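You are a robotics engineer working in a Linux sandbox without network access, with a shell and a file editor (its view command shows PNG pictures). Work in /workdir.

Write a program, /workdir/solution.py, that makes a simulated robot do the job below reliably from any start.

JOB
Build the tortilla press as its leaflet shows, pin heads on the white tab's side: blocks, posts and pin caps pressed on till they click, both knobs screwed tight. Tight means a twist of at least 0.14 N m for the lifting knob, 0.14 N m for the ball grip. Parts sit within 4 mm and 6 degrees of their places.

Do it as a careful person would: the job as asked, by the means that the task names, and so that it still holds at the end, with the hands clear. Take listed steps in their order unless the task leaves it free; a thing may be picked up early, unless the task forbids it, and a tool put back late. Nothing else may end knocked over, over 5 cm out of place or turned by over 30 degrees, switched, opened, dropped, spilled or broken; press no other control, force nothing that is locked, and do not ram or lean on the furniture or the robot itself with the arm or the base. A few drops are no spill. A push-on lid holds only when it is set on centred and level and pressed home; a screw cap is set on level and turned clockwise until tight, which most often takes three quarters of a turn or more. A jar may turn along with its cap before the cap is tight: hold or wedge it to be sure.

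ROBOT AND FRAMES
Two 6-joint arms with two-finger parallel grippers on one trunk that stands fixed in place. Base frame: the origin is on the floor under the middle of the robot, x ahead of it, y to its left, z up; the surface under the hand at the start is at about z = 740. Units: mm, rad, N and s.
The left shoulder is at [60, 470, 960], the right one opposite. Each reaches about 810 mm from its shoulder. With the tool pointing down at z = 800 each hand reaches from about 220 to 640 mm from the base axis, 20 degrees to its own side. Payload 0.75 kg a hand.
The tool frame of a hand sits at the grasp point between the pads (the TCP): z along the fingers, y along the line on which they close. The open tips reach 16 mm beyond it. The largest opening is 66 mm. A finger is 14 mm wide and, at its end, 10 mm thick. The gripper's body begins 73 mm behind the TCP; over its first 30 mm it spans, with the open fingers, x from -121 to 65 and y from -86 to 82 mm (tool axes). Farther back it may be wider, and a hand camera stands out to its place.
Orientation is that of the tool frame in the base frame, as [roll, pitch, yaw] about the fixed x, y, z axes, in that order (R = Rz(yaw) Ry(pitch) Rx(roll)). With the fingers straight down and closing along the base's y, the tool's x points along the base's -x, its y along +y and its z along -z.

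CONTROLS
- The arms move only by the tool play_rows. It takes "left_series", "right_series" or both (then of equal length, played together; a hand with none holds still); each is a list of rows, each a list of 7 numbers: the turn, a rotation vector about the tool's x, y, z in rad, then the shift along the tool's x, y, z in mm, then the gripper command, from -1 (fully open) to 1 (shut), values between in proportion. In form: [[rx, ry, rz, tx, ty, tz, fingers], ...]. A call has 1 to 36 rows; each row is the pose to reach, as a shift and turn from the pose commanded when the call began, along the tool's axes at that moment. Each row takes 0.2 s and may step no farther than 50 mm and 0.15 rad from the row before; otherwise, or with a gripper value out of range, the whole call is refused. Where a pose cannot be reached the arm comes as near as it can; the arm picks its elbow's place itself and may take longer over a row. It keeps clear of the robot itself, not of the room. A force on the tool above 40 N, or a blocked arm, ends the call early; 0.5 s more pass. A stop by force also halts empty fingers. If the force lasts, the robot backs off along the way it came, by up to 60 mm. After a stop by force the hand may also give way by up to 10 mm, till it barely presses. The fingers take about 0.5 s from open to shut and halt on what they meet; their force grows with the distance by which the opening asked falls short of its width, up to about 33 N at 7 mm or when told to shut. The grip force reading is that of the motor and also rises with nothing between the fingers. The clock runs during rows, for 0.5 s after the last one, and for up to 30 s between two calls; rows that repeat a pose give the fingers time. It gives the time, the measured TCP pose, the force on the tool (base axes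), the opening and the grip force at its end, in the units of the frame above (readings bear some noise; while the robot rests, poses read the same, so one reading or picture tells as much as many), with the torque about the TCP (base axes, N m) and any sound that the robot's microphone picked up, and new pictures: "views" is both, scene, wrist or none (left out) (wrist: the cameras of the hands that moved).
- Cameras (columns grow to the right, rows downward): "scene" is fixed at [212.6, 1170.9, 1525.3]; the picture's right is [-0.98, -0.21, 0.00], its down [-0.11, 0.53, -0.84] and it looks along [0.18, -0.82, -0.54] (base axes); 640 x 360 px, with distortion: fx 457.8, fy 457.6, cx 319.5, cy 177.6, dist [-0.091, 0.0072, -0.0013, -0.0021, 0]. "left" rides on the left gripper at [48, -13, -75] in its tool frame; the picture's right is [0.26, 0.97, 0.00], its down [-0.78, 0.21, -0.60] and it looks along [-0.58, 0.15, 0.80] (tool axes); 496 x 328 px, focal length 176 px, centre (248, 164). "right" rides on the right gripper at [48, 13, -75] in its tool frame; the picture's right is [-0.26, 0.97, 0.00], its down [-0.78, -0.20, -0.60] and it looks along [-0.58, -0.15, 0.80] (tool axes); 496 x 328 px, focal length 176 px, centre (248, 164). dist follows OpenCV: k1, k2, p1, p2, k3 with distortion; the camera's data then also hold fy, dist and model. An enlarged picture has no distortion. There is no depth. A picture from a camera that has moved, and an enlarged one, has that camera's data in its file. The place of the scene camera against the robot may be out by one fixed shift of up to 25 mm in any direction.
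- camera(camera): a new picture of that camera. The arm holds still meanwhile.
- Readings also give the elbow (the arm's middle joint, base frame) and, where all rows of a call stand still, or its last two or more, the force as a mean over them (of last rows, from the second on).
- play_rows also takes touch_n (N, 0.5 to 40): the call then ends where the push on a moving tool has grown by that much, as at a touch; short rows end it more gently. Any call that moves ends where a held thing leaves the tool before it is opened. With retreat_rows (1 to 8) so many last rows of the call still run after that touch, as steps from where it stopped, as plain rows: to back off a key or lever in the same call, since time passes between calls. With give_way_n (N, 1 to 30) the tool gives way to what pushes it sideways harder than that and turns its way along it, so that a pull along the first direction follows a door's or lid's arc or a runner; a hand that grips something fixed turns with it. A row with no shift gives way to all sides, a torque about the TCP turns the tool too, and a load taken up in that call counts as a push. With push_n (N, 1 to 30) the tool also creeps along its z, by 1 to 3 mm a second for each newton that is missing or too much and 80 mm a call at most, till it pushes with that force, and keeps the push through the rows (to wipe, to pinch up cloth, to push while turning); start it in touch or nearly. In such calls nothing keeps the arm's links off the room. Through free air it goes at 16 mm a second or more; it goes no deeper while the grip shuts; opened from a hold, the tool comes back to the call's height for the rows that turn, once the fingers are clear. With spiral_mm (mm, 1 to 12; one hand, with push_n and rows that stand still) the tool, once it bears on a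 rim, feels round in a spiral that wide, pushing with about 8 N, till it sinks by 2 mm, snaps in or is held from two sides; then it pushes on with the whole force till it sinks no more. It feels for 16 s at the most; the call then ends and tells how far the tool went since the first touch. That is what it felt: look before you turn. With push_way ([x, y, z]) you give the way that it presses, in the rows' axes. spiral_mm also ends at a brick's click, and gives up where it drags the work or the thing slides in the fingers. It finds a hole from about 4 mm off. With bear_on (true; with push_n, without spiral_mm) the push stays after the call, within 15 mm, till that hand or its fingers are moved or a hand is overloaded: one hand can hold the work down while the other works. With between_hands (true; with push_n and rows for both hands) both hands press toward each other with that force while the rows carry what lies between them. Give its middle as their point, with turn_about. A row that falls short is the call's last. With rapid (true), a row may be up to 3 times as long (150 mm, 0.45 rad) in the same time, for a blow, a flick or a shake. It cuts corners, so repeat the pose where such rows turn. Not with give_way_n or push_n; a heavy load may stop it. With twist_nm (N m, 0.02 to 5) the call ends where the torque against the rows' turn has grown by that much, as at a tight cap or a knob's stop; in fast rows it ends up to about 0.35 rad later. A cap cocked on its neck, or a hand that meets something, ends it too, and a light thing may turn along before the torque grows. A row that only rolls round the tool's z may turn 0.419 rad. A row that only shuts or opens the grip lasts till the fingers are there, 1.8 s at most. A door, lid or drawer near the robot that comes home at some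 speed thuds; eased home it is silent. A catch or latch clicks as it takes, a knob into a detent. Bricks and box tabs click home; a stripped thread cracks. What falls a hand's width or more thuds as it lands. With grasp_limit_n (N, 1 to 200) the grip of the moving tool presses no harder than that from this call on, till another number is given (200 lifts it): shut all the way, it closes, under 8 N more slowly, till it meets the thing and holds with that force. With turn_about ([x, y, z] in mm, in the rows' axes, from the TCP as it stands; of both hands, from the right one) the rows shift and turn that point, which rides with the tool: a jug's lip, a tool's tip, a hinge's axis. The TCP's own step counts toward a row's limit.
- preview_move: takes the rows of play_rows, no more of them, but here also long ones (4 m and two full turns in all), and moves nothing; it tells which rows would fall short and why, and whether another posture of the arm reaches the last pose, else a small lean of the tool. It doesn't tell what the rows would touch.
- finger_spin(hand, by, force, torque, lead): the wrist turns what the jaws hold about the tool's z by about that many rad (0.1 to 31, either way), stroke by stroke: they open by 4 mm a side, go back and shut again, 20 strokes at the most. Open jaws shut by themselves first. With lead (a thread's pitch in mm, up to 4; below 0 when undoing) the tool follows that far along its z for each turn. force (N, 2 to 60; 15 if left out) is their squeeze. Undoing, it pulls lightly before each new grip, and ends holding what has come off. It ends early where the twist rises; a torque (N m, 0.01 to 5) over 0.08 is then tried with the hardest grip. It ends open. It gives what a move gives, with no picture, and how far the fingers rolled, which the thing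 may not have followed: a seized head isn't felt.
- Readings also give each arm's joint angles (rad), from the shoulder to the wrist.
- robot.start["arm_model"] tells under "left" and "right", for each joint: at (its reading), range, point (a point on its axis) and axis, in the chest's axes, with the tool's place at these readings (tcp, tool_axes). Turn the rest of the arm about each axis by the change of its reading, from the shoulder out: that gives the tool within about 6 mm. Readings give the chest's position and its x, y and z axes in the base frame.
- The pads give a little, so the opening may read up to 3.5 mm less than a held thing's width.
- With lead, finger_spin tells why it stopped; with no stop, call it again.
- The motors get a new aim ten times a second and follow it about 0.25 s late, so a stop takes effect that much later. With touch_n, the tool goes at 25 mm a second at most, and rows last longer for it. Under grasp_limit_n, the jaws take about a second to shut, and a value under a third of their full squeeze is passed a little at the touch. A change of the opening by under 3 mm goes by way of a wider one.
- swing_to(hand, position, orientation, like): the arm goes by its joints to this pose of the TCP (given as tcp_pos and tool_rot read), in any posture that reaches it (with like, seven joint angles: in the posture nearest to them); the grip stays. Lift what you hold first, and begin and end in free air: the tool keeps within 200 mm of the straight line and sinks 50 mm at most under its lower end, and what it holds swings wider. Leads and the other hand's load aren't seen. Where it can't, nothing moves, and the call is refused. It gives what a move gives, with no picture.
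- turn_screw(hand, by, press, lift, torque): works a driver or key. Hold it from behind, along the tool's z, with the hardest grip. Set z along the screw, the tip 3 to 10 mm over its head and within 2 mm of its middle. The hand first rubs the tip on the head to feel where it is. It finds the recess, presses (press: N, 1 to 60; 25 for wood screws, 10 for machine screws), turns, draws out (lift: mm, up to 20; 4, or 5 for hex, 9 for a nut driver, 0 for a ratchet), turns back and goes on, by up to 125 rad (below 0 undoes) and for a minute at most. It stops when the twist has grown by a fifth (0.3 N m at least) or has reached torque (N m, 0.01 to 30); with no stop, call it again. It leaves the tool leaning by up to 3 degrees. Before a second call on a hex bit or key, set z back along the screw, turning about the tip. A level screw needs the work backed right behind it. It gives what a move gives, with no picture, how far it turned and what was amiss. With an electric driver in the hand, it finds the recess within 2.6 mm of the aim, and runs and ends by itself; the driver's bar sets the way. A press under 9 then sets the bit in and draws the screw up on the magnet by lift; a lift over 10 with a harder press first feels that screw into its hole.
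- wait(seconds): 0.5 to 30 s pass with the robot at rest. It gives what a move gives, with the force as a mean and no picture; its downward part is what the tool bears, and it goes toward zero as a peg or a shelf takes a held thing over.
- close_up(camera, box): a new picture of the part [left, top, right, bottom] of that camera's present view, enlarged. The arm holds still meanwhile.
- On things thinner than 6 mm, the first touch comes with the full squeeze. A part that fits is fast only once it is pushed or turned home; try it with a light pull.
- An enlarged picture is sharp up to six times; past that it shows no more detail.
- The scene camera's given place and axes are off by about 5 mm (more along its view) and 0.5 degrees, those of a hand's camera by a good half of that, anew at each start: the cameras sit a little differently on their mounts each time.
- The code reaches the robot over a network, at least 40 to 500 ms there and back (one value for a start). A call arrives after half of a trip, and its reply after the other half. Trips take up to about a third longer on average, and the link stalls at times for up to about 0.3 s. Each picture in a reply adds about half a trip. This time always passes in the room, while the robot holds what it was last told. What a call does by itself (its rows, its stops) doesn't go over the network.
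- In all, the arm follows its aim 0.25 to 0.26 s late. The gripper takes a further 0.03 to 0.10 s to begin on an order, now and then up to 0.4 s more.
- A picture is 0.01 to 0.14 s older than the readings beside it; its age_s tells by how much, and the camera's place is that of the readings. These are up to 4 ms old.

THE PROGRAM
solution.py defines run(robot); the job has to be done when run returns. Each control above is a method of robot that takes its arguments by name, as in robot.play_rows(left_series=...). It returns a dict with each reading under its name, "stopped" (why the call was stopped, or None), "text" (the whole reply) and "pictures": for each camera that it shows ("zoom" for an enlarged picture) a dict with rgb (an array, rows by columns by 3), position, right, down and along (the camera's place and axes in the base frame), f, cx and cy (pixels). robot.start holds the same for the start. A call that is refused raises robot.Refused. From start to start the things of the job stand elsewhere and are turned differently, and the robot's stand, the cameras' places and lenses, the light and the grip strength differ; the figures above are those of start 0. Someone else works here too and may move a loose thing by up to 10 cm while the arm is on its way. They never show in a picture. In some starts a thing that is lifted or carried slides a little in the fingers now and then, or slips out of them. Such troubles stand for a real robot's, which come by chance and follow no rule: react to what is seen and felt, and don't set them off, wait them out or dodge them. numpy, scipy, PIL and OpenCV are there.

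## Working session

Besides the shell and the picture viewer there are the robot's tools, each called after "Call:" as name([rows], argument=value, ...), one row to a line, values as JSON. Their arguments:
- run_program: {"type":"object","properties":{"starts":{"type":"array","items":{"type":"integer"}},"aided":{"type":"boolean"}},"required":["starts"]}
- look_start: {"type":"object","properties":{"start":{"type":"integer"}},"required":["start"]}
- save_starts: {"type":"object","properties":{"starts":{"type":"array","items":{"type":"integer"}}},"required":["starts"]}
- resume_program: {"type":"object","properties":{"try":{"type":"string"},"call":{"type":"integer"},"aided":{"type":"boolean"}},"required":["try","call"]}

Start 0 reads:
clock: 0.0
left_tcp_pos: [261.9, 123.4, 1085.0]
left_tool_rot: [3.129, -0.007, 3.138]
left_wrist_force: [0.9, 0.4, 0.0]
left_torque: [-0.07, -0.03, 0.0]
left_finger_gap: 66.2
left_gripper_force: 0.1
left_joint angles: [1.044, 0.161, 0.0, 1.283, 0.0, 1.714, 1.04]
left_elbow: [112.9, 378.0, 1242.2]
right_tcp_pos: [275.3, -86.5, 1076.6]
right_tool_rot: [-3.128, -0.007, -3.138]
right_wrist_force: [-0.2, -0.7, 0.5]
right_torque: [0.02, -0.01, -0.03]
right_finger_gap: 66.0
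right_gripper_force: 0.1
right_joint angles: [1.059, 0.305, 0.0, 1.105, 0.0, 1.749, 1.054]
right_elbow: [131.0, -343.5, 1224.4]
chest position: [-0.1, 0.0, 960.0]
chest axes: [[1.0, 0.0, 0.0], [0.0, 1.0, 0.0], [0.0, 0.0, 1.0]]
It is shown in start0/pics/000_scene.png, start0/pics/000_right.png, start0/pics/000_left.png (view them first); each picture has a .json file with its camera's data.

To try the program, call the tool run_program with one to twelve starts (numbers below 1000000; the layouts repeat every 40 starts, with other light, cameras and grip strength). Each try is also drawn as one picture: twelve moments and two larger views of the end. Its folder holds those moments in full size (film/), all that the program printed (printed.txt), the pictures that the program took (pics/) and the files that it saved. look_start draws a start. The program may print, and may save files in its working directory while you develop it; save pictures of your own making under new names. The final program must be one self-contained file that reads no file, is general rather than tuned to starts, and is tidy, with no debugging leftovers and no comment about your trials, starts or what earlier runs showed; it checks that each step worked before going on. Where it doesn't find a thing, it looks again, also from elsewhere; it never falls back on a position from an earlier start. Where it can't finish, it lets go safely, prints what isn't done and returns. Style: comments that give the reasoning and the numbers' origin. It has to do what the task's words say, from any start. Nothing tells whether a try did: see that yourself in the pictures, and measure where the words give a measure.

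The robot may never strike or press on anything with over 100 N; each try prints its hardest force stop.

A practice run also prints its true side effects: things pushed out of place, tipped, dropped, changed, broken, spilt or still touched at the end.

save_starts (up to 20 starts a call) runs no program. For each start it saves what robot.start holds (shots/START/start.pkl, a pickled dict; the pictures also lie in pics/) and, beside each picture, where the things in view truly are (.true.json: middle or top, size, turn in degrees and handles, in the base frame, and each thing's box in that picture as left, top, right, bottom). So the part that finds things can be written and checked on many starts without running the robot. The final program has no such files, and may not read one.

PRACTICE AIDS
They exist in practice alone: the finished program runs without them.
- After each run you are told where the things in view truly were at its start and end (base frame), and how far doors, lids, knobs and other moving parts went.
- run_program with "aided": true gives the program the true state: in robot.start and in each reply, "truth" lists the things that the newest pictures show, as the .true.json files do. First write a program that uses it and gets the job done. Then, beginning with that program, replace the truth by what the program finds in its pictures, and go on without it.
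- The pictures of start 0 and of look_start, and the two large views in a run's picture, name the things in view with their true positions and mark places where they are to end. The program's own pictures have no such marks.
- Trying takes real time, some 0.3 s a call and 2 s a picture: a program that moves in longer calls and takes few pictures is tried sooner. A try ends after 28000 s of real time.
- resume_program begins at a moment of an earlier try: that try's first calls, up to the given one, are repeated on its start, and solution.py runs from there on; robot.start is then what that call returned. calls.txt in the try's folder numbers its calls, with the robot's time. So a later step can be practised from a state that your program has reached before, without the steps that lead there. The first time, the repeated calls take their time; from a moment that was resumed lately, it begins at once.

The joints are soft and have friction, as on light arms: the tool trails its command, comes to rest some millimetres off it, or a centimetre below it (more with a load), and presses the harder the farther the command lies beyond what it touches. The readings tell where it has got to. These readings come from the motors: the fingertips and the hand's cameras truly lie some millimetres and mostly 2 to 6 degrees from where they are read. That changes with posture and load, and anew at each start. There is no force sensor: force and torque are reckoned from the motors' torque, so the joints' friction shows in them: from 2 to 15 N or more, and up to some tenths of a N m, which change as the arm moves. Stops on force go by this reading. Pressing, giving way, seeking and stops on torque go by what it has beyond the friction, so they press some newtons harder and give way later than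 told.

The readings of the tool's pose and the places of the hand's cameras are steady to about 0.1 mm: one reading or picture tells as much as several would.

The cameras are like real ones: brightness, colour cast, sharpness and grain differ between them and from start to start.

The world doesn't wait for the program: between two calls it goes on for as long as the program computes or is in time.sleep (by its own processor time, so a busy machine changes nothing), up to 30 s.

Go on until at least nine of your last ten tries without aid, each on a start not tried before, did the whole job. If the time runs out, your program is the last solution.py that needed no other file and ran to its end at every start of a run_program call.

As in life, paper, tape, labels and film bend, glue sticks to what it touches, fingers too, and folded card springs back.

```bash
cd /workdir; ls -laR . | head -50; cat start0/pics/*.json; nproc; free -g; python3 -c "import cv2, scipy, numpy; print(cv2.__version__, scipy.__version__, numpy.__version__)"; pip list 2>/dev/null
```

```text
.:
total 16
drwxr-xr-x  4 agent agent 4096 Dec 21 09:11 .
drwxr-xr-x 22 root  root  4096 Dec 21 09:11 ..
drwxr-xr-x  2 agent agent 4096 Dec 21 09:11 pics
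drwxr-xr-x  3 agent agent 4096 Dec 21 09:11 start0

./pics:
total 8
drwxr-xr-x 2 agent agent 4096 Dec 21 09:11 .
drwxr-xr-x 4 agent agent 4096 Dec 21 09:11 ..

./start0:
total 12
drwxr-xr-x 3 agent agent 4096 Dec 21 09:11 .
drwxr-xr-x 4 agent agent 4096 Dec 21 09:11 ..
drwxr-xr-x 2 agent agent 4096 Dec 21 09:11 pics

./start0/pics:
total 800
drwxr-xr-x 2 agent agent   4096 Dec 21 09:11 .
drwxr-xr-x 3 agent agent   4096 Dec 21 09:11 ..
-rw-r--r-- 1 agent agent    195 Jan  1  1970 000_left.json
-rw-r--r-- 1 agent agent 228452 Jan  1  1970 000_left.png
-rw-r--r-- 1 agent agent    198 Jan  1  1970 000_right.json
-rw-r--r-- 1 agent agent 228149 Jan  1  1970 000_right.png
-rw-r--r-- 1 agent agent    276 Jan  1  1970 000_scene.json
-rw-r--r-- 1 agent agent 338164 Jan  1  1970 000_scene.png
{"position": [214.7, 110.0, 1160.1], "right": [-0.253, 0.9673, 0.0135], "down": [0.7802, 0.1957, 0.5942], "along": [0.5722, 0.1609, -0.8042], "f": 175.8, "cx": 248.0, "cy": 164.0, "age_s": 0.042}{"position": [227.1, -73.1, 1151.6], "right": [0.2524, 0.9675, -0.0162], "down": [0.7802, -0.1936, 0.5948], "along": [0.5723, -0.1628, -0.8038], "f": 175.8, "cx": 248.0, "cy": 164.0, "age_s": 0.037}{"position": [212.6, 1170.9, 1525.3], "right": [-0.9773, -0.2117, 0.0], "down": [-0.1144, 0.528, -0.8415], "along": [0.1781, -0.8225, -0.5402], "f": 457.8, "cx": 319.5, "cy": 177.6, "fy": 457.6, "dist": [-0.091, 0.0072, -0.0013, -0.0021, 0], "model": "radial", "age_s": 0.067}2
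               total        used        free      shared  buff/cache   available
Mem:               3           0           3           0           0           3
Swap:              0           0           0
4.12.0 1.16.1 2.3.5
```

View /workdir/start0/pics/000_scene.png

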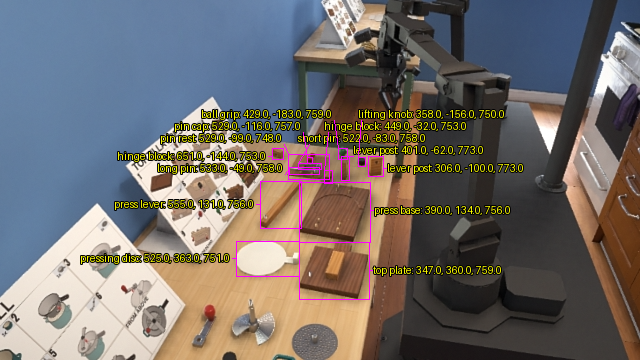

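View /workdir/start0/pics/000_right.png

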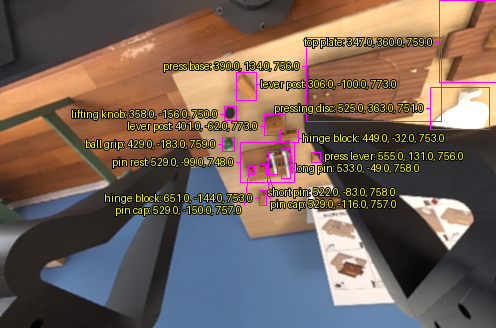

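View /workdir/start0/pics/000_left.png

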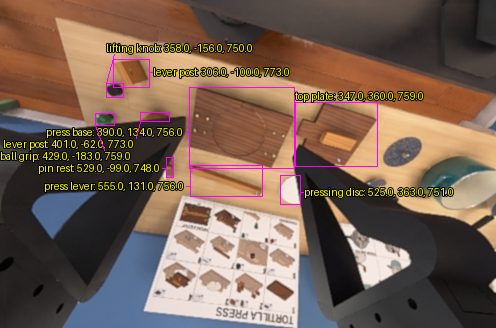

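Call:
save_starts(starts=[0,1,2,3,4,5,6,7,8,9,10,11,12,13,14,15,16,17,18,19])

```text
shots/0: start.pkl, pics/000_scene.true.json, pics/000_right.true.json, pics/000_left.true.json
shots/1: start.pkl, pics/000_scene.true.json, pics/000_right.true.json, pics/000_left.true.json
shots/2: start.pkl, pics/000_scene.true.json, pics/000_right.true.json, pics/000_left.true.json
shots/3: start.pkl, pics/000_scene.true.json, pics/000_right.true.json, pics/000_left.true.json
shots/4: start.pkl, pics/000_scene.true.json, pics/000_right.true.json, pics/000_left.true.json
shots/5: start.pkl, pics/000_scene.true.json, pics/000_right.true.json, pics/000_left.true.json
shots/6: start.pkl, pics/000_scene.true.json, pics/000_right.true.json, pics/000_left.true.json
shots/7: start.pkl, pics/000_scene.true.json, pics/000_right.true.json, pics/000_left.true.json
shots/8: start.pkl, pics/000_scene.true.json, pics/000_right.true.json, pics/000_left.true.json
shots/9: start.pkl, pics/000_scene.true.json, pics/000_right.true.json, pics/000_left.true.json
shots/10: start.pkl, pics/000_scene.true.json, pics/000_right.true.json, pics/000_left.true.json
shots/11: start.pkl, pics/000_scene.true.json, pics/000_right.true.json, pics/000_left.true.json
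shots/12: start.pkl, pics/000_scene.true.json, pics/000_right.true.json, pics/000_left.true.json
shots/13: start.pkl, pics/000_scene.true.json, pics/000_right.true.json, pics/000_left.true.json
shots/14: start.pkl, pics/000_scene.true.json, pics/000_right.true.json, pics/000_left.true.json
shots/15: start.pkl, pics/000_scene.true.json, pics/000_right.true.json, pics/000_left.true.json
shots/16: start.pkl, pics/000_scene.true.json, pics/000_right.true.json, pics/000_left.true.json
shots/17: start.pkl, pics/000_scene.true.json, pics/000_right.true.json, pics/000_left.true.json
shots/18: start.pkl, pics/000_scene.true.json, pics/000_right.true.json, pics/000_left.true.json
shots/19: start.pkl, pics/000_scene.true.json, pics/000_right.true.json, pics/000_left.true.json
```

Call:
look_start(start=1)

```text
clock: 0.0
left_tcp_pos: [378.4, 174.5, 1000.7]
left_tool_rot: [3.131, -0.014, 3.138]
left_wrist_force: [0.1, -0.5, -0.4]
left_torque: [-0.02, 0.01, 0.03]
left_finger_gap: 66.1
left_gripper_force: 0.0
left_joint angles: [0.747, 0.278, 0.0, 1.4, 0.003, 1.482, 0.744]
left_elbow: [161.9, 374.1, 1232.7]
right_tcp_pos: [362.5, -205.8, 1007.8]
right_tool_rot: [-3.133, -0.012, -3.138]
right_wrist_force: [0.3, -0.8, -0.4]
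right_torque: [-0.04, -0.02, 0.01]
right_finger_gap: 66.3
right_gripper_force: 0.0
right_joint angles: [0.717, 0.162, 0.0, 1.538, 0.002, 1.457, 0.712]
right_elbow: [142.0, -397.9, 1244.7]
chest position: [-0.0, -0.1, 959.9]
chest axes: [[1.0, 0.0, 0.0], [0.0, 1.0, 0.0], [0.0, 0.0, 1.0]]
pictures: runs/002_start1/pics/000_scene.png, runs/002_start1/pics/000_right.png, runs/002_start1/pics/000_left.png
```

```bash
cd /workdir; ls -R shots/0 runs; python3 -m json.tool shots/0/pics/000_scene.true.json | tr -d '\n ' | sed 's/},{/},\n{/g'; echo; python3 -c "
import pickle
d=pickle.load(open('shots/0/start.pkl','rb'))
for k,v in d.items():
    if k=='pictures':
        for c,p in v.items(): print(c,{a:(b if a!='rgb' else b.shape) for a,b in p.items()})
    else: print(k,repr(v))
"
```

```text
runs:
002_start1

runs/002_start1:
pics

runs/002_start1/pics:
000_left.json
000_left.png
000_right.json
000_right.png
000_scene.json
000_scene.png

shots/0:
pics
start.pkl

shots/0/pics:
000_left.json
000_left.png
000_left.true.json
000_right.json
000_right.png
000_right.true.json
000_scene.json
000_scene.png
000_scene.true.json
{"time_s":0.0,"things":[{"name":"pressbase","centre":[390.0,134.0,756.0],"size":[230.0,150.0,32.0],"yaw":-94.0,"tilt":0,"foot_top_z":[740.0,772.0],"box":[299,182,370,242]},
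{"name":"pressingdisc","centre":[525.0,363.0,751.0],"size":[128.0,160.0,22.0],"yaw":-85.0,"tilt":0,"foot_top_z":[740.0,762.0],"box":[236,241,299,276]},
{"name":"topplate","centre":[347.0,360.0,759.0],"size":[170.0,140.0,38.0],"yaw":88.0,"tilt":0,"foot_top_z":[740.0,778.0],"box":[299,242,369,299]},
{"name":"presslever","centre":[555.0,131.0,756.0],"size":[225.0,20.0,32.0],"yaw":-101.0,"tilt":0,"foot_top_z":[740.0,772.0],"box":[260,181,301,228]},
{"name":"longpin","centre":[533.0,-49.0,758.0],"size":[17.0,17.0,98.0],"yaw":90.0,"tilt":90,"foot_top_z":[748.0,768.0],"box":[289,167,319,174]},
{"name":"shortpin","centre":[522.0,-83.0,758.0],"size":[17.0,17.0,76.0],"yaw":90.0,"tilt":90,"foot_top_z":[748.0,768.0],"box":[298,163,321,169]},
{"name":"hingeblock","centre":[651.0,-144.0,753.0],"size":[40.0,16.0,26.0],"yaw":-23.0,"tilt":0,"foot_top_z":[740.0,766.0],"box":[272,148,283,159]},
{"name":"hingeblock","centre":[449.0,-32.0,753.0],"size":[40.0,16.0,26.0],"yaw":87.0,"tilt":0,"foot_top_z":[740.0,766.0],"box":[324,170,332,183]},
{"name":"leverpost","centre":[401.0,-62.0,773.0],"size":[40.0,16.0,65.0],"yaw":-91.0,"tilt":0,"foot_top_z":[740.0,805.0],"box":[341,156,349,180]},
{"name":"leverpost","centre":[306.0,-100.0,773.0],"size":[40.0,16.0,65.0],"yaw":25.0,"tilt":0,"foot_top_z":[740.0,805.0],"box":[368,156,383,176]},
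{"name":"pincap","centre":[529.0,-116.0,757.0],"size":[16.0,16.0,15.0],"yaw":90.0,"tilt":90,"foot_top_z":[749.0,765.0],"box":[307,157,312,163]},
{"name":"pincap","centre":[529.0,-150.0,757.0],"size":[16.0,16.0,15.0],"yaw":90.0,"tilt":90,"foot_top_z":[749.0,765.0]},
{"name":"liftingknob","centre":[358.0,-156.0,750.0],"size":[25.0,25.0,20.0],"yaw":95.0,"tilt":0,"foot_top_z":[740.0,760.0],"box":[358,157,365,166]},
{"name":"ballgrip","centre":[429.0,-183.0,759.0],"size":[30.0,30.0,39.0],"yaw":23.0,"tilt":0,"foot_top_z":[740.0,779.0],"box":[338,148,347,159]},
{"name":"pinrest","centre":[529.0,-99.0,748.0],"size":[136.0,110.0,17.0],"yaw":-90.0,"tilt":0,"foot_top_z":[740.0,757.0],"box":[288,154,329,179]}]}
stopped None
text 'clock: 0.0\nleft_tcp_pos: [261.9, 123.4, 1085.0]\nleft_tool_rot: [3.129, -0.007, 3.138]\nleft_wrist_force: [0.9, 0.4, 0.0]\nleft_torque: [-0.07, -0.03, 0.0]\nleft_finger_gap: 66.2\nleft_gripper_force: 0.1\nleft_joint angles: [1.044, 0.161, 0.0, 1.283, 0.0, 1.714, 1.04]\nleft_elbow: [112.9, 378.0, 1242.2]\nright_tcp_pos: [275.3, -86.5, 1076.6]\nright_tool_rot: [-3.128, -0.007, -3.138]\nright_wrist_force: [-0.2, -0.7, 0.5]\nright_torque: [0.02, -0.01, -0.03]\nright_finger_gap: 66.0\nright_gripper_force: 0.1\nright_joint angles: [1.059, 0.305, 0.0, 1.105, 0.0, 1.749, 1.054]\nright_elbow: [131.0, -343.5, 1224.4]\nchest position: [-0.1, 0.0, 960.0]\nchest axes: [[1.0, 0.0, 0.0], [0.0, 1.0, 0.0], [0.0, 0.0, 1.0]]'
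clock 0.0
left_tcp_pos [261.9, 123.4, 1085.0]
left_tool_rot [3.129, -0.007, 3.138]
left_wrist_force [0.9, 0.4, 0.0]
left_torque [-0.07, -0.03, 0.0]
left_finger_gap 66.2
left_gripper_force 0.1
left_joint angles [1.044, 0.161, 0.0, 1.283, 0.0, 1.714, 1.04]
left_elbow [112.9, 378.0, 1242.2]
right_tcp_pos [275.3, -86.5, 1076.6]
right_tool_rot [-3.128, -0.007, -3.138]
right_wrist_force [-0.2, -0.7, 0.5]
right_torque [0.02, -0.01, -0.03]
right_finger_gap 66.0
right_gripper_force 0.1
right_joint angles [1.059, 0.305, 0.0, 1.105, 0.0, 1.749, 1.054]
right_elbow [131.0, -343.5, 1224.4]
chest position [-0.1, 0.0, 960.0]
chest axes [[1.0, 0.0, 0.0], [0.0, 1.0, 0.0], [0.0, 0.0, 1.0]]
scene {'position': array([ 212.6, 1170.9, 1525.3]), 'right': array([-0.9773, -0.2117,  0.    ]), 'down': array([-0.1144,  0.528 , -0.8415]), 'along': array([ 0.1781, -0.8225, -0.5402]), 'f': 457.8, 'cx': 319.5, 'cy': 177.6, 'fy': 457.6, 'dist': array([-0.091 ,  0.0072, -0.0013, -0.0021,  0.    ]), 'model': 'radial', 'age_s': 0.067, 'rgb': (360, 640, 3)}
right {'position': array([ 227.1,  -73.1, 1151.6]), 'right': array([ 0.2524,  0.9675, -0.0162]), 'down': array([ 0.7802, -0.1936,  0.5948]), 'along': array([ 0.5723, -0.1628, -0.8038]), 'f': 175.8, 'cx': 248.0, 'cy': 164.0, 'age_s': 0.037, 'rgb': (328, 496, 3)}
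left {'position': array([ 214.7,  110. , 1160.1]), 'right': array([-0.253 ,  0.9673,  0.0135]), 'down': array([0.7802, 0.1957, 0.5942]), 'along': array([ 0.5722,  0.1609, -0.8042]), 'f': 175.8, 'cx': 248.0, 'cy': 164.0, 'age_s': 0.042, 'rgb': (328, 496, 3)}
arm_model {'left': {'at': [1.04318, 0.16057, 0.0, 1.28264, 0.00017, 1.71356, 1.03952], 'range': [[-3.05433, 3.05433], [-1.81514, 1.22173], [0.0, 0.0], [0.03491, 3.10669], [-3.05433, 3.05433], [-1.8326, 2.19911], [-3.05433, 3.05433]], 'point': [[60.0, 470.0, -48.1], [60.0, 470.0, 0.0], [60.0, 470.0, 0.0], [113.7, 377.8, 286.6], [213.6, 206.4, 312.1], [263.5, 120.7, 324.8], [262.7, 122.0, 220.0]], 'axis': [[0.0, 0.0, -1.0], [0.864, 0.5034, 0.0], [0.0, 0.0, 0.0], [0.864, 0.5034, 0.0], [-0.4993, 0.857, -0.1272], [0.8641, 0.5034, -0.0002], [0.0079, -0.0131, 0.9999]], 'slides': [False, False, False, False, False, False, False], 'tcp': [262.0, 123.3, 125.1], 'tool_axes': [[-1.0, 0.0029, 0.0072], [0.003, 0.9999, 0.0131], [-0.0071, 0.0131, -0.9999]]}, 'right': {'at': [1.05941, 0.30456, 0.0, 1.10479, -0.00017, 1.74847, 1.0547], 'range': [[-3.05433, 3.05433], [-1.81514, 1.22173], [0.0, 0.0], [0.03491, 3.10669], [-3.05433, 3.05433], [-1.8326, 2.19911], [-3.05433, 3.05433]], 'point': [[60.0, -470.0, -48.0], [60.0, -470.0, 0.0], [60.0, -470.0, 0.0], [131.8, -342.0, 268.3], [228.4, -169.9, 300.5], [276.8, -83.8, 316.5], [275.9, -85.3, 211.8]], 'axis': [[0.0, 0.0, 1.0], [-0.8721, 0.4894, 0.0], [0.0, 0.0, 0.0], [-0.8721, 0.4894, 0.0], [0.483, 0.8607, 0.1607], [-0.872, 0.4894, -0.0002], [-0.0078, -0.0142, -0.9999]], 'slides': [False, False, False, False, False, False, False], 'tcp': [275.3, -86.6, 116.8], 'tool_axes': [[-1.0, -0.0039, 0.007], [-0.004, 0.9999, -0.0142], [-0.007, -0.0142, -0.9999]]}}
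```

View /workdir/runs/002_start1/pics/000_scene.png

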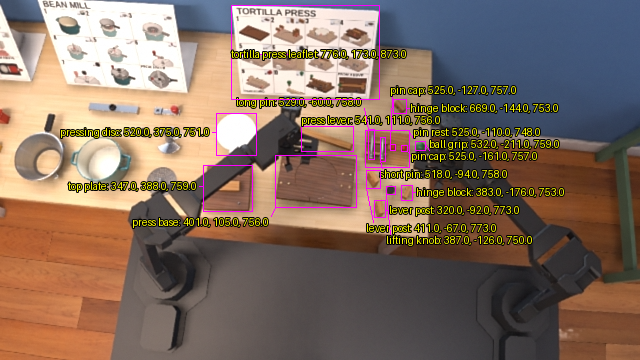

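```bash
cd /workdir; mkdir -p v; cat > mont.py <<'E'
import sys
from PIL import Image, ImageDraw
def mont(files,out,cols=3,scale=1.0,labels=None):
    ims=[Image.open(f).convert('RGB') if isinstance(f,str) else Image.fromarray(f) for f in files]
    ims=[i.resize((int(i.width*scale),int(i.height*scale)),Image.LANCZOS) for i in ims]
    w=max(i.width for i in ims);h=max(i.height for i in ims)
    rows=(len(ims)+cols-1)//cols
    M=Image.new('RGB',(w*cols,h*rows))
    for k,i in enumerate(ims):
        M.paste(i,(w*(k%cols),h*(k//cols)))
        l=labels[k] if labels else (files[k][-30:] if isinstance(files[k],str) else str(k))
        ImageDraw.Draw(M).text((w*(k%cols)+2,h*(k//cols)+2),l,fill=(255,255,0))
    M.save(out)
if __name__=='__main__':
    mont(sys.argv[4:],sys.argv[1],int(sys.argv[2]),float(sys.argv[3]))
E
python3 mont.py v/a.png 3 1 $(for i in 0 1 2 3 4 5 6 7 8 9 10 11; do echo shots/$i/pics/000_scene.png; done)
cat > solution.py <<'E'
import numpy as np
def run(robot):
    r=robot.close_up(camera='scene',box=[225,0,385,105])
    print(r['text']); print({k:v for k,v in r['pictures']['zoom'].items() if k!='rgb'}, r['pictures']['zoom']['rgb'].shape)
    for b in [[230,10,310,60],[305,10,385,60],[230,55,310,105],[305,55,385,105],[355,90,435,160],[355,160,435,225],[270,125,365,210],[195,105,275,215]]:
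        r=robot.close_up(camera='scene',box=b)
        print(r['clock'], r['pictures']['zoom']['rgb'].shape)
    print([a for a in dir(robot) if not a.startswith('_')])
E
```

```text
(no output)
```

View /workdir/v/a.png

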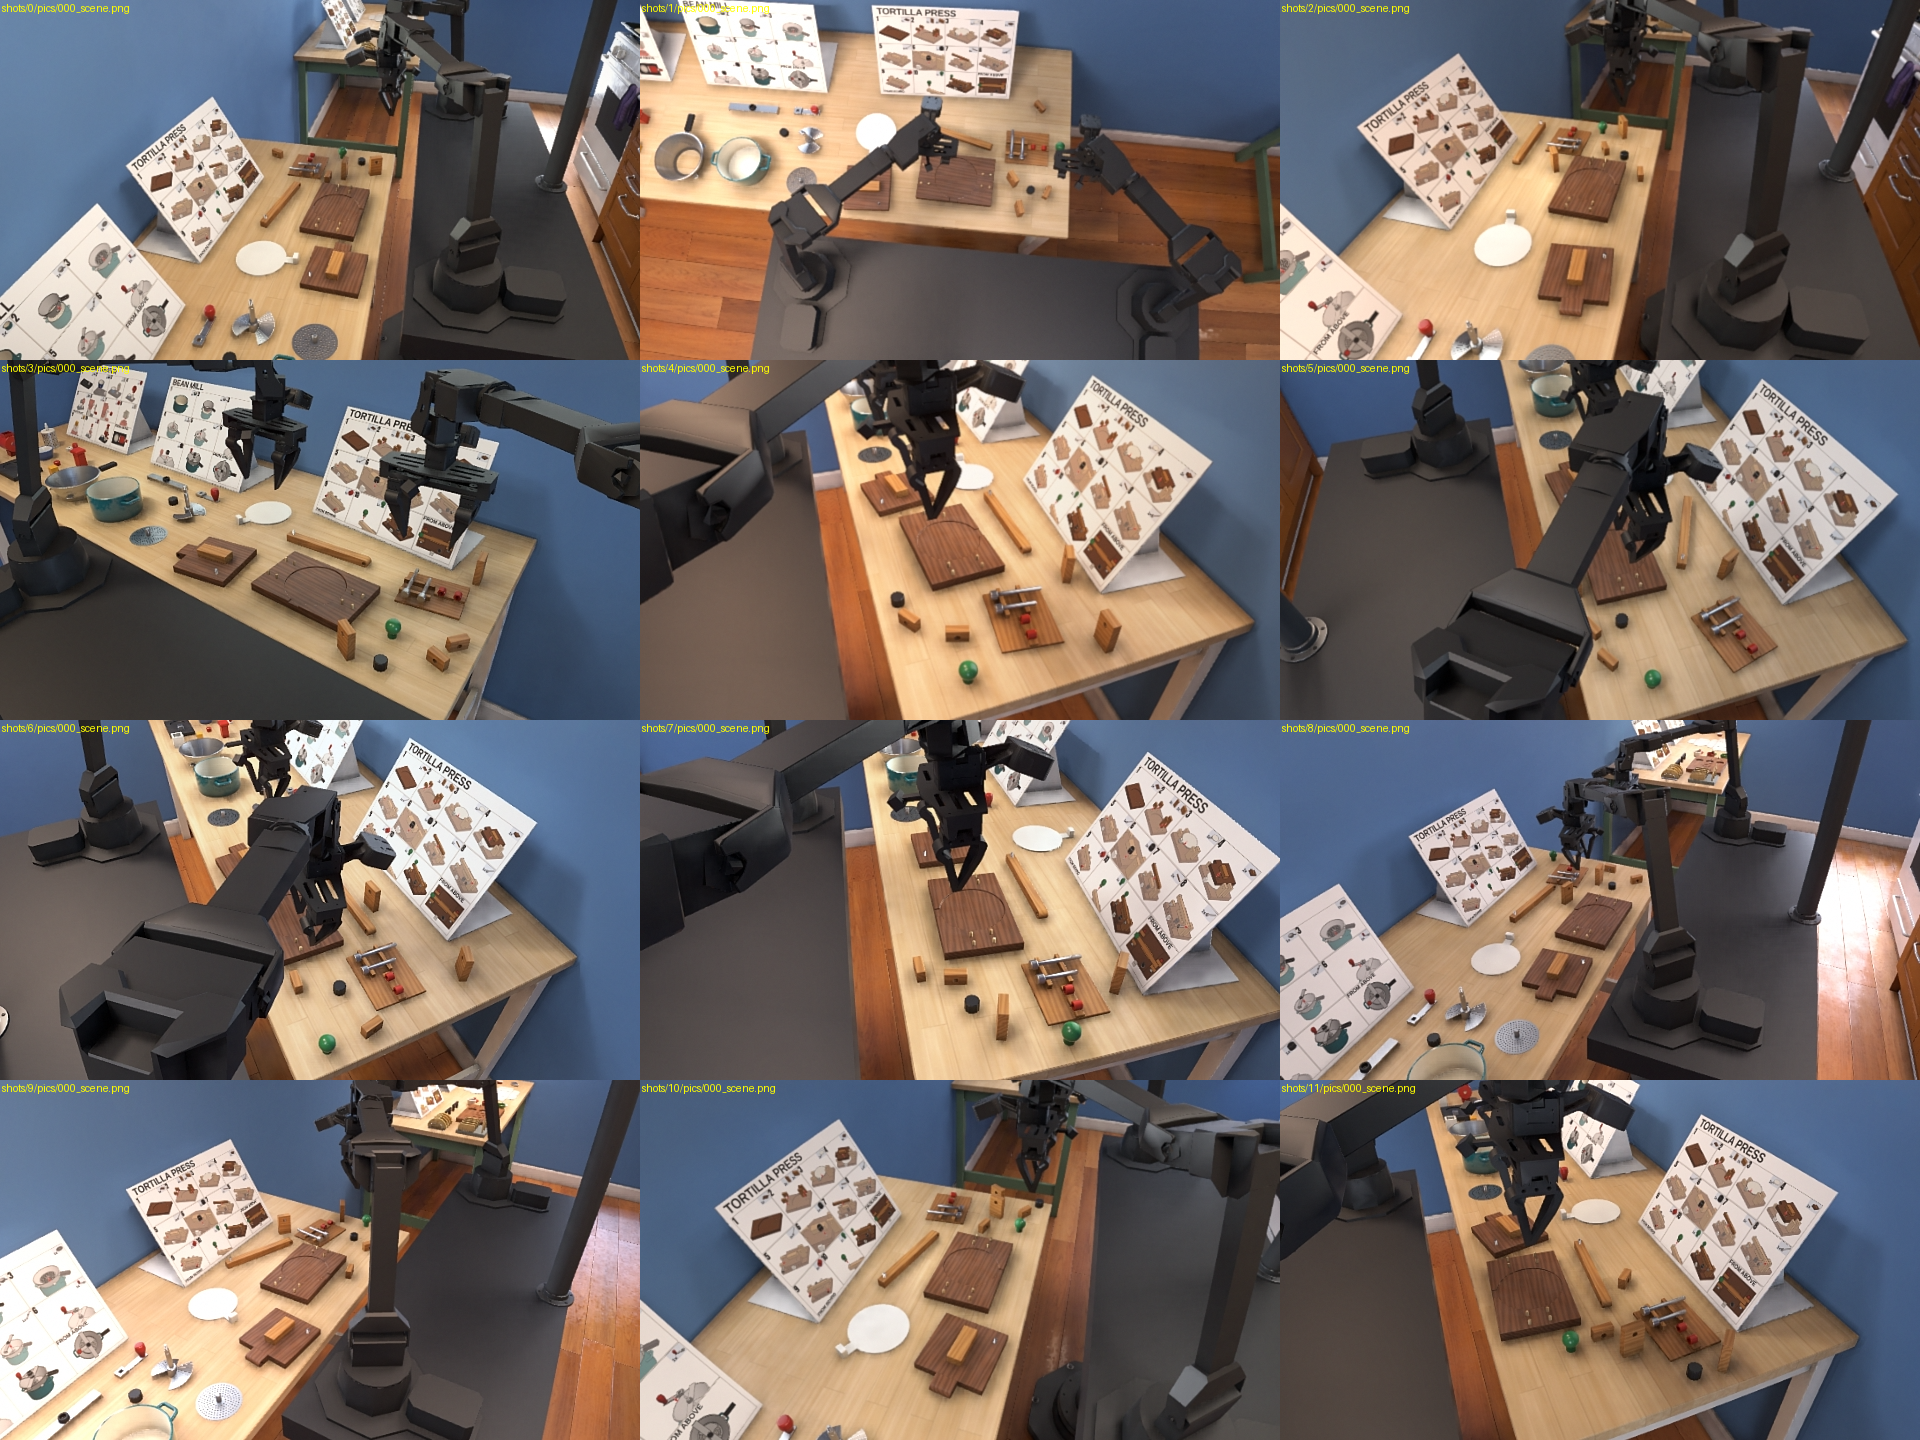

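Call:
run_program(starts=[1], aided=true)

```text
start 1: the program crashed; ended at 0 s after 2 calls; force stops 0; side effects: none; picture: runs/003_start1/film.png
truly, at the start (base frame, mm): press base middle [401.0, 105.0, 756.0], turned -91.0 degrees; pressing disc middle [520.0, 375.0, 751.0], turned -91.0 degrees; top plate middle [347.0, 388.0, 759.0], turned -86.0 degrees; press lever middle [541.0, 111.0, 756.0], turned -104.0 degrees; long pin middle [529.0, -60.0, 758.0], turned 90.0 degrees; short pin middle [518.0, -94.0, 758.0], turned 90.0 degrees; hinge block middle [669.0, -144.0, 753.0], turned -136.0 degrees; hinge block middle [383.0, -176.0, 753.0], turned -19.0 degrees; lever post middle [411.0, -67.0, 773.0], turned 36.0 degrees; lever post middle [320.0, -92.0, 773.0], turned 16.0 degrees; pin cap middle [525.0, -127.0, 757.0], turned 90.0 degrees; pin cap middle [525.0, -161.0, 757.0], turned 90.0 degrees; lifting knob middle [387.0, -126.0, 750.0], turned 28.0 degrees; ball grip middle [532.0, -211.0, 759.0], turned -7.0 degrees; pin rest middle [525.0, -110.0, 748.0], turned -90.0 degrees; tortilla press leaflet middle [776.0, 173.0, 873.0], turned -87.0 degrees
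truly, at the end (base frame, mm): press base middle [401.0, 105.0, 756.0], turned -91.0 degrees; pressing disc middle [520.0, 375.0, 751.0], turned -91.0 degrees; top plate middle [347.0, 388.0, 759.0], turned -86.0 degrees; press lever middle [541.0, 111.0, 756.0], turned -104.0 degrees; long pin middle [529.0, -60.0, 758.0], turned 90.0 degrees; short pin middle [518.0, -94.0, 758.0], turned 90.0 degrees; hinge block middle [669.0, -144.0, 753.0], turned -136.0 degrees; hinge block middle [383.0, -176.0, 753.0], turned -19.0 degrees; lever post middle [411.0, -67.0, 773.0], turned 36.0 degrees; lever post middle [320.0, -92.0, 773.0], turned 16.0 degrees; pin cap middle [525.0, -127.0, 757.0], turned 90.0 degrees; pin cap middle [525.0, -161.0, 757.0], turned 90.0 degrees; lifting knob middle [387.0, -126.0, 750.0], turned 28.0 degrees; ball grip middle [532.0, -211.0, 759.0], turned -7.0 degrees; pin rest middle [525.0, -110.0, 748.0], turned -90.0 degrees; tortilla press leaflet middle [776.0, 173.0, 873.0], turned -87.0 degrees
3.33 times; it has an f, cx and cy of its own
{'position': array([  24.7,   62.8, 2094.8]), 'right': array([ 0.09  , -0.9959,  0.    ]), 'down': array([-0.9572, -0.0865, -0.2761]), 'along': array([ 0.275 ,  0.0248, -0.9611]), 'f': 1524.3, 'cx': 368.4, 'cy': 600.5, 'age_s': 0.115} (358, 640, 3)
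Traceback (most recent call last):
  File "solution.py", line 7, in run
    print(r['clock'], r['pictures']['zoom']['rgb'].shape)
          ~^^^^^^^^^
KeyError: 'clock'
```

```bash
cd /workdir; ls -R runs/003_start1; cat runs/003_start1/printed.txt | head -20; cat runs/003_start1/calls.txt
cat > solution.py <<'E'
import numpy as np
def run(robot):
    print(robot.start['truth'])
    for b in [[232,10,312,55],[302,14,382,59],[232,52,312,97],[302,56,382,101],[355,90,435,160],[355,160,435,225],[270,125,365,210],[195,105,275,215]]:
        r=robot.close_up(camera='scene',box=b)
        print(r.keys(), r['pictures']['zoom']['rgb'].shape)
    print([a for a in dir(robot) if not a.startswith('_')])
E
```

```text
runs/003_start1:
calls.txt
film
film.png
pics
printed.txt
solution.py

runs/003_start1/film:
00_0s.png
01_0s.png
02_0s.png
03_0s.png
04_0s.png
05_0s.png
06_0s.png
07_0s.png
08_0s.png
09_0s.png
10_0s.png
11_0s.png

runs/003_start1/pics:
000_left.json
000_left.png
000_right.json
000_right.png
000_scene.json
000_scene.png
001_zoom.json
001_zoom.png
002_zoom.json
002_zoom.png
3.33 times; it has an f, cx and cy of its own
{'position': array([  24.7,   62.8, 2094.8]), 'right': array([ 0.09  , -0.9959,  0.    ]), 'down': array([-0.9572, -0.0865, -0.2761]), 'along': array([ 0.275 ,  0.0248, -0.9611]), 'f': 1524.3, 'cx': 368.4, 'cy': 600.5, 'age_s': 0.115} (358, 640, 3)
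Traceback (most recent call last):
  File "solution.py", line 7, in run
    print(r['clock'], r['pictures']['zoom']['rgb'].shape)
          ~^^^^^^^^^
KeyError: 'clock'
1 0.1 s close_up
2 0.2 s close_up
```

Call:
run_program(starts=[1], aided=true)

```text
start 1: the program ran to its end; ended at 1 s after 8 calls; force stops 0; side effects: none; picture: runs/004_start1/film.png
truly, at the start (base frame, mm): press base middle [401.0, 105.0, 756.0], turned -91.0 degrees; pressing disc middle [520.0, 375.0, 751.0], turned -91.0 degrees; top plate middle [347.0, 388.0, 759.0], turned -86.0 degrees; press lever middle [541.0, 111.0, 756.0], turned -104.0 degrees; long pin middle [529.0, -60.0, 758.0], turned 90.0 degrees; short pin middle [518.0, -94.0, 758.0], turned 90.0 degrees; hinge block middle [669.0, -144.0, 753.0], turned -136.0 degrees; hinge block middle [383.0, -176.0, 753.0], turned -19.0 degrees; lever post middle [411.0, -67.0, 773.0], turned 36.0 degrees; lever post middle [320.0, -92.0, 773.0], turned 16.0 degrees; pin cap middle [525.0, -127.0, 757.0], turned 90.0 degrees; pin cap middle [525.0, -161.0, 757.0], turned 90.0 degrees; lifting knob middle [387.0, -126.0, 750.0], turned 28.0 degrees; ball grip middle [532.0, -211.0, 759.0], turned -7.0 degrees; pin rest middle [525.0, -110.0, 748.0], turned -90.0 degrees; tortilla press leaflet middle [776.0, 173.0, 873.0], turned -87.0 degrees
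truly, at the end (base frame, mm): press base middle [401.0, 105.0, 756.0], turned -91.0 degrees; pressing disc middle [520.0, 375.0, 751.0], turned -91.0 degrees; top plate middle [347.0, 388.0, 759.0], turned -86.0 degrees; press lever middle [541.0, 111.0, 756.0], turned -104.0 degrees; long pin middle [529.0, -60.0, 758.0], turned 90.0 degrees; short pin middle [518.0, -94.0, 758.0], turned 90.0 degrees; hinge block middle [669.0, -144.0, 753.0], turned -136.0 degrees; hinge block middle [383.0, -176.0, 753.0], turned -19.0 degrees; lever post middle [411.0, -67.0, 773.0], turned 36.0 degrees; lever post middle [320.0, -92.0, 773.0], turned 16.0 degrees; pin cap middle [525.0, -127.0, 757.0], turned 90.0 degrees; pin cap middle [525.0, -161.0, 757.0], turned 90.0 degrees; lifting knob middle [387.0, -126.0, 750.0], turned 28.0 degrees; ball grip middle [532.0, -211.0, 759.0], turned -7.0 degrees; pin rest middle [525.0, -110.0, 748.0], turned -90.0 degrees; tortilla press leaflet middle [776.0, 173.0, 873.0], turned -87.0 degrees
}, {'name': 'short pin', 'centre': [518.0, -94.0, 758.0], 'size': [17.0, 17.0, 76.0], 'yaw': 90.0, 'tilt': 90, 'foot_top_z': [748.0, 768.0]}, {'name': 'hinge block', 'centre': [669.0, -144.0, 753.0], 'size': [40.0, 16.0, 26.0], 'yaw': -136.0, 'tilt': 0, 'foot_top_z': [740.0, 766.0]}, {'name': 'hinge block', 'centre': [383.0, -176.0, 753.0], 'size': [40.0, 16.0, 26.0], 'yaw': -19.0, 'tilt': 0, 'foot_top_z': [740.0, 766.0]}, {'name': 'lever post', 'centre': [411.0, -67.0, 773.0], 'size': [40.0, 16.0, 65.0], 'yaw': 36.0, 'tilt': 0, 'foot_top_z': [740.0, 805.0]}, {'name': 'lever post', 'centre': [320.0, -92.0, 773.0], 'size': [40.0, 16.0, 65.0], 'yaw': 16.0, 'tilt': 0, 'foot_top_z': [740.0, 805.0]}, {'name': 'pin cap', 'centre': [525.0, -127.0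, 757.0], 'size': [16.0, 16.0, 15.0], 'yaw': 90.0, 'tilt': 90, 'foot_top_z': [749.0, 765.0]}, {'name': 'pin cap', 'centre': [525.0, -161.0, 757.0], 'size': [16.0, 16.0, 15.0], 'yaw': 90.0, 'tilt': 90, 'foot_top_z': [749.0, 765.0]}, {'name': 'lifting knob', 'centre': [387.0, -126.0, 750.0], 'size': [25.0, 25.0, 20.0], 'yaw': 28.0, 'tilt': 0, 'foot_top_z': [740.0, 760.0]}, {'name': 'ball grip', 'centre': [532.0, -211.0, 759.0], 'size': [30.0, 30.0, 39.0], 'yaw': -7.0, 'tilt': 0, 'foot_top_z': [740.0, 779.0]}, {'name': 'pin rest', 'centre': [525.0, -110.0, 748.0], 'size': [136.0, 110.0, 17.0], 'yaw': -90.0, 'tilt': 0, 'foot_top_z': [740.0, 757.0]}, {'name': 'tortilla press leaflet', 'centre': [776.0, 173.0, 873.0], 'size': [420.0, 193.0, 265.0], 'yaw': -87.0, 'tilt': 0, 'foot_top_z': [740.0, 1005.0]}]
dict_keys(['stopped', 'text', '7.68 times; it has an f, cx and cy of its own', 'truth', 'pictures']) (358, 640, 3)
dict_keys(['stopped', 'text', '7.70 times; it has an f, cx and cy of its own', 'truth', 'pictures']) (358, 640, 3)
dict_keys(['stopped', 'text', '7.82 times; it has an f, cx and cy of its own', 'truth', 'pictures']) (358, 640, 3)
dict_keys(['stopped', 'text', '7.82 times; it has an f, cx and cy of its own', 'truth', 'pictures']) (358, 640, 3)
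dict_keys(['stopped', 'text', '5.06 times; it has an f, cx and cy of its own', 'truth', 'pictures']) (358, 640, 3)
dict_keys(['stopped', 'text', '5.46 times; it has an f, cx and cy of its own', 'truth', 'pictures']) (358, 640, 3)
dict_keys(['stopped', 'text', '4.20 times; it has an f, cx and cy of its own', 'truth', 'pictures']) (358, 640, 3)
dict_keys(['stopped', 'text', '3.23 times; it has an f, cx and cy of its own', 'truth', 'pictures']) (358, 640, 3)
['Refused', 'start']
```

```bash
cd /workdir; python3 mont.py v/a.png 2 1.5 runs/004_start1/pics/00[1-4]_zoom.png;  python3 mont.py v/b.png 2 1.3 runs/004_start1/pics/00[5-8]_zoom.png
```

```text
(no output)
```

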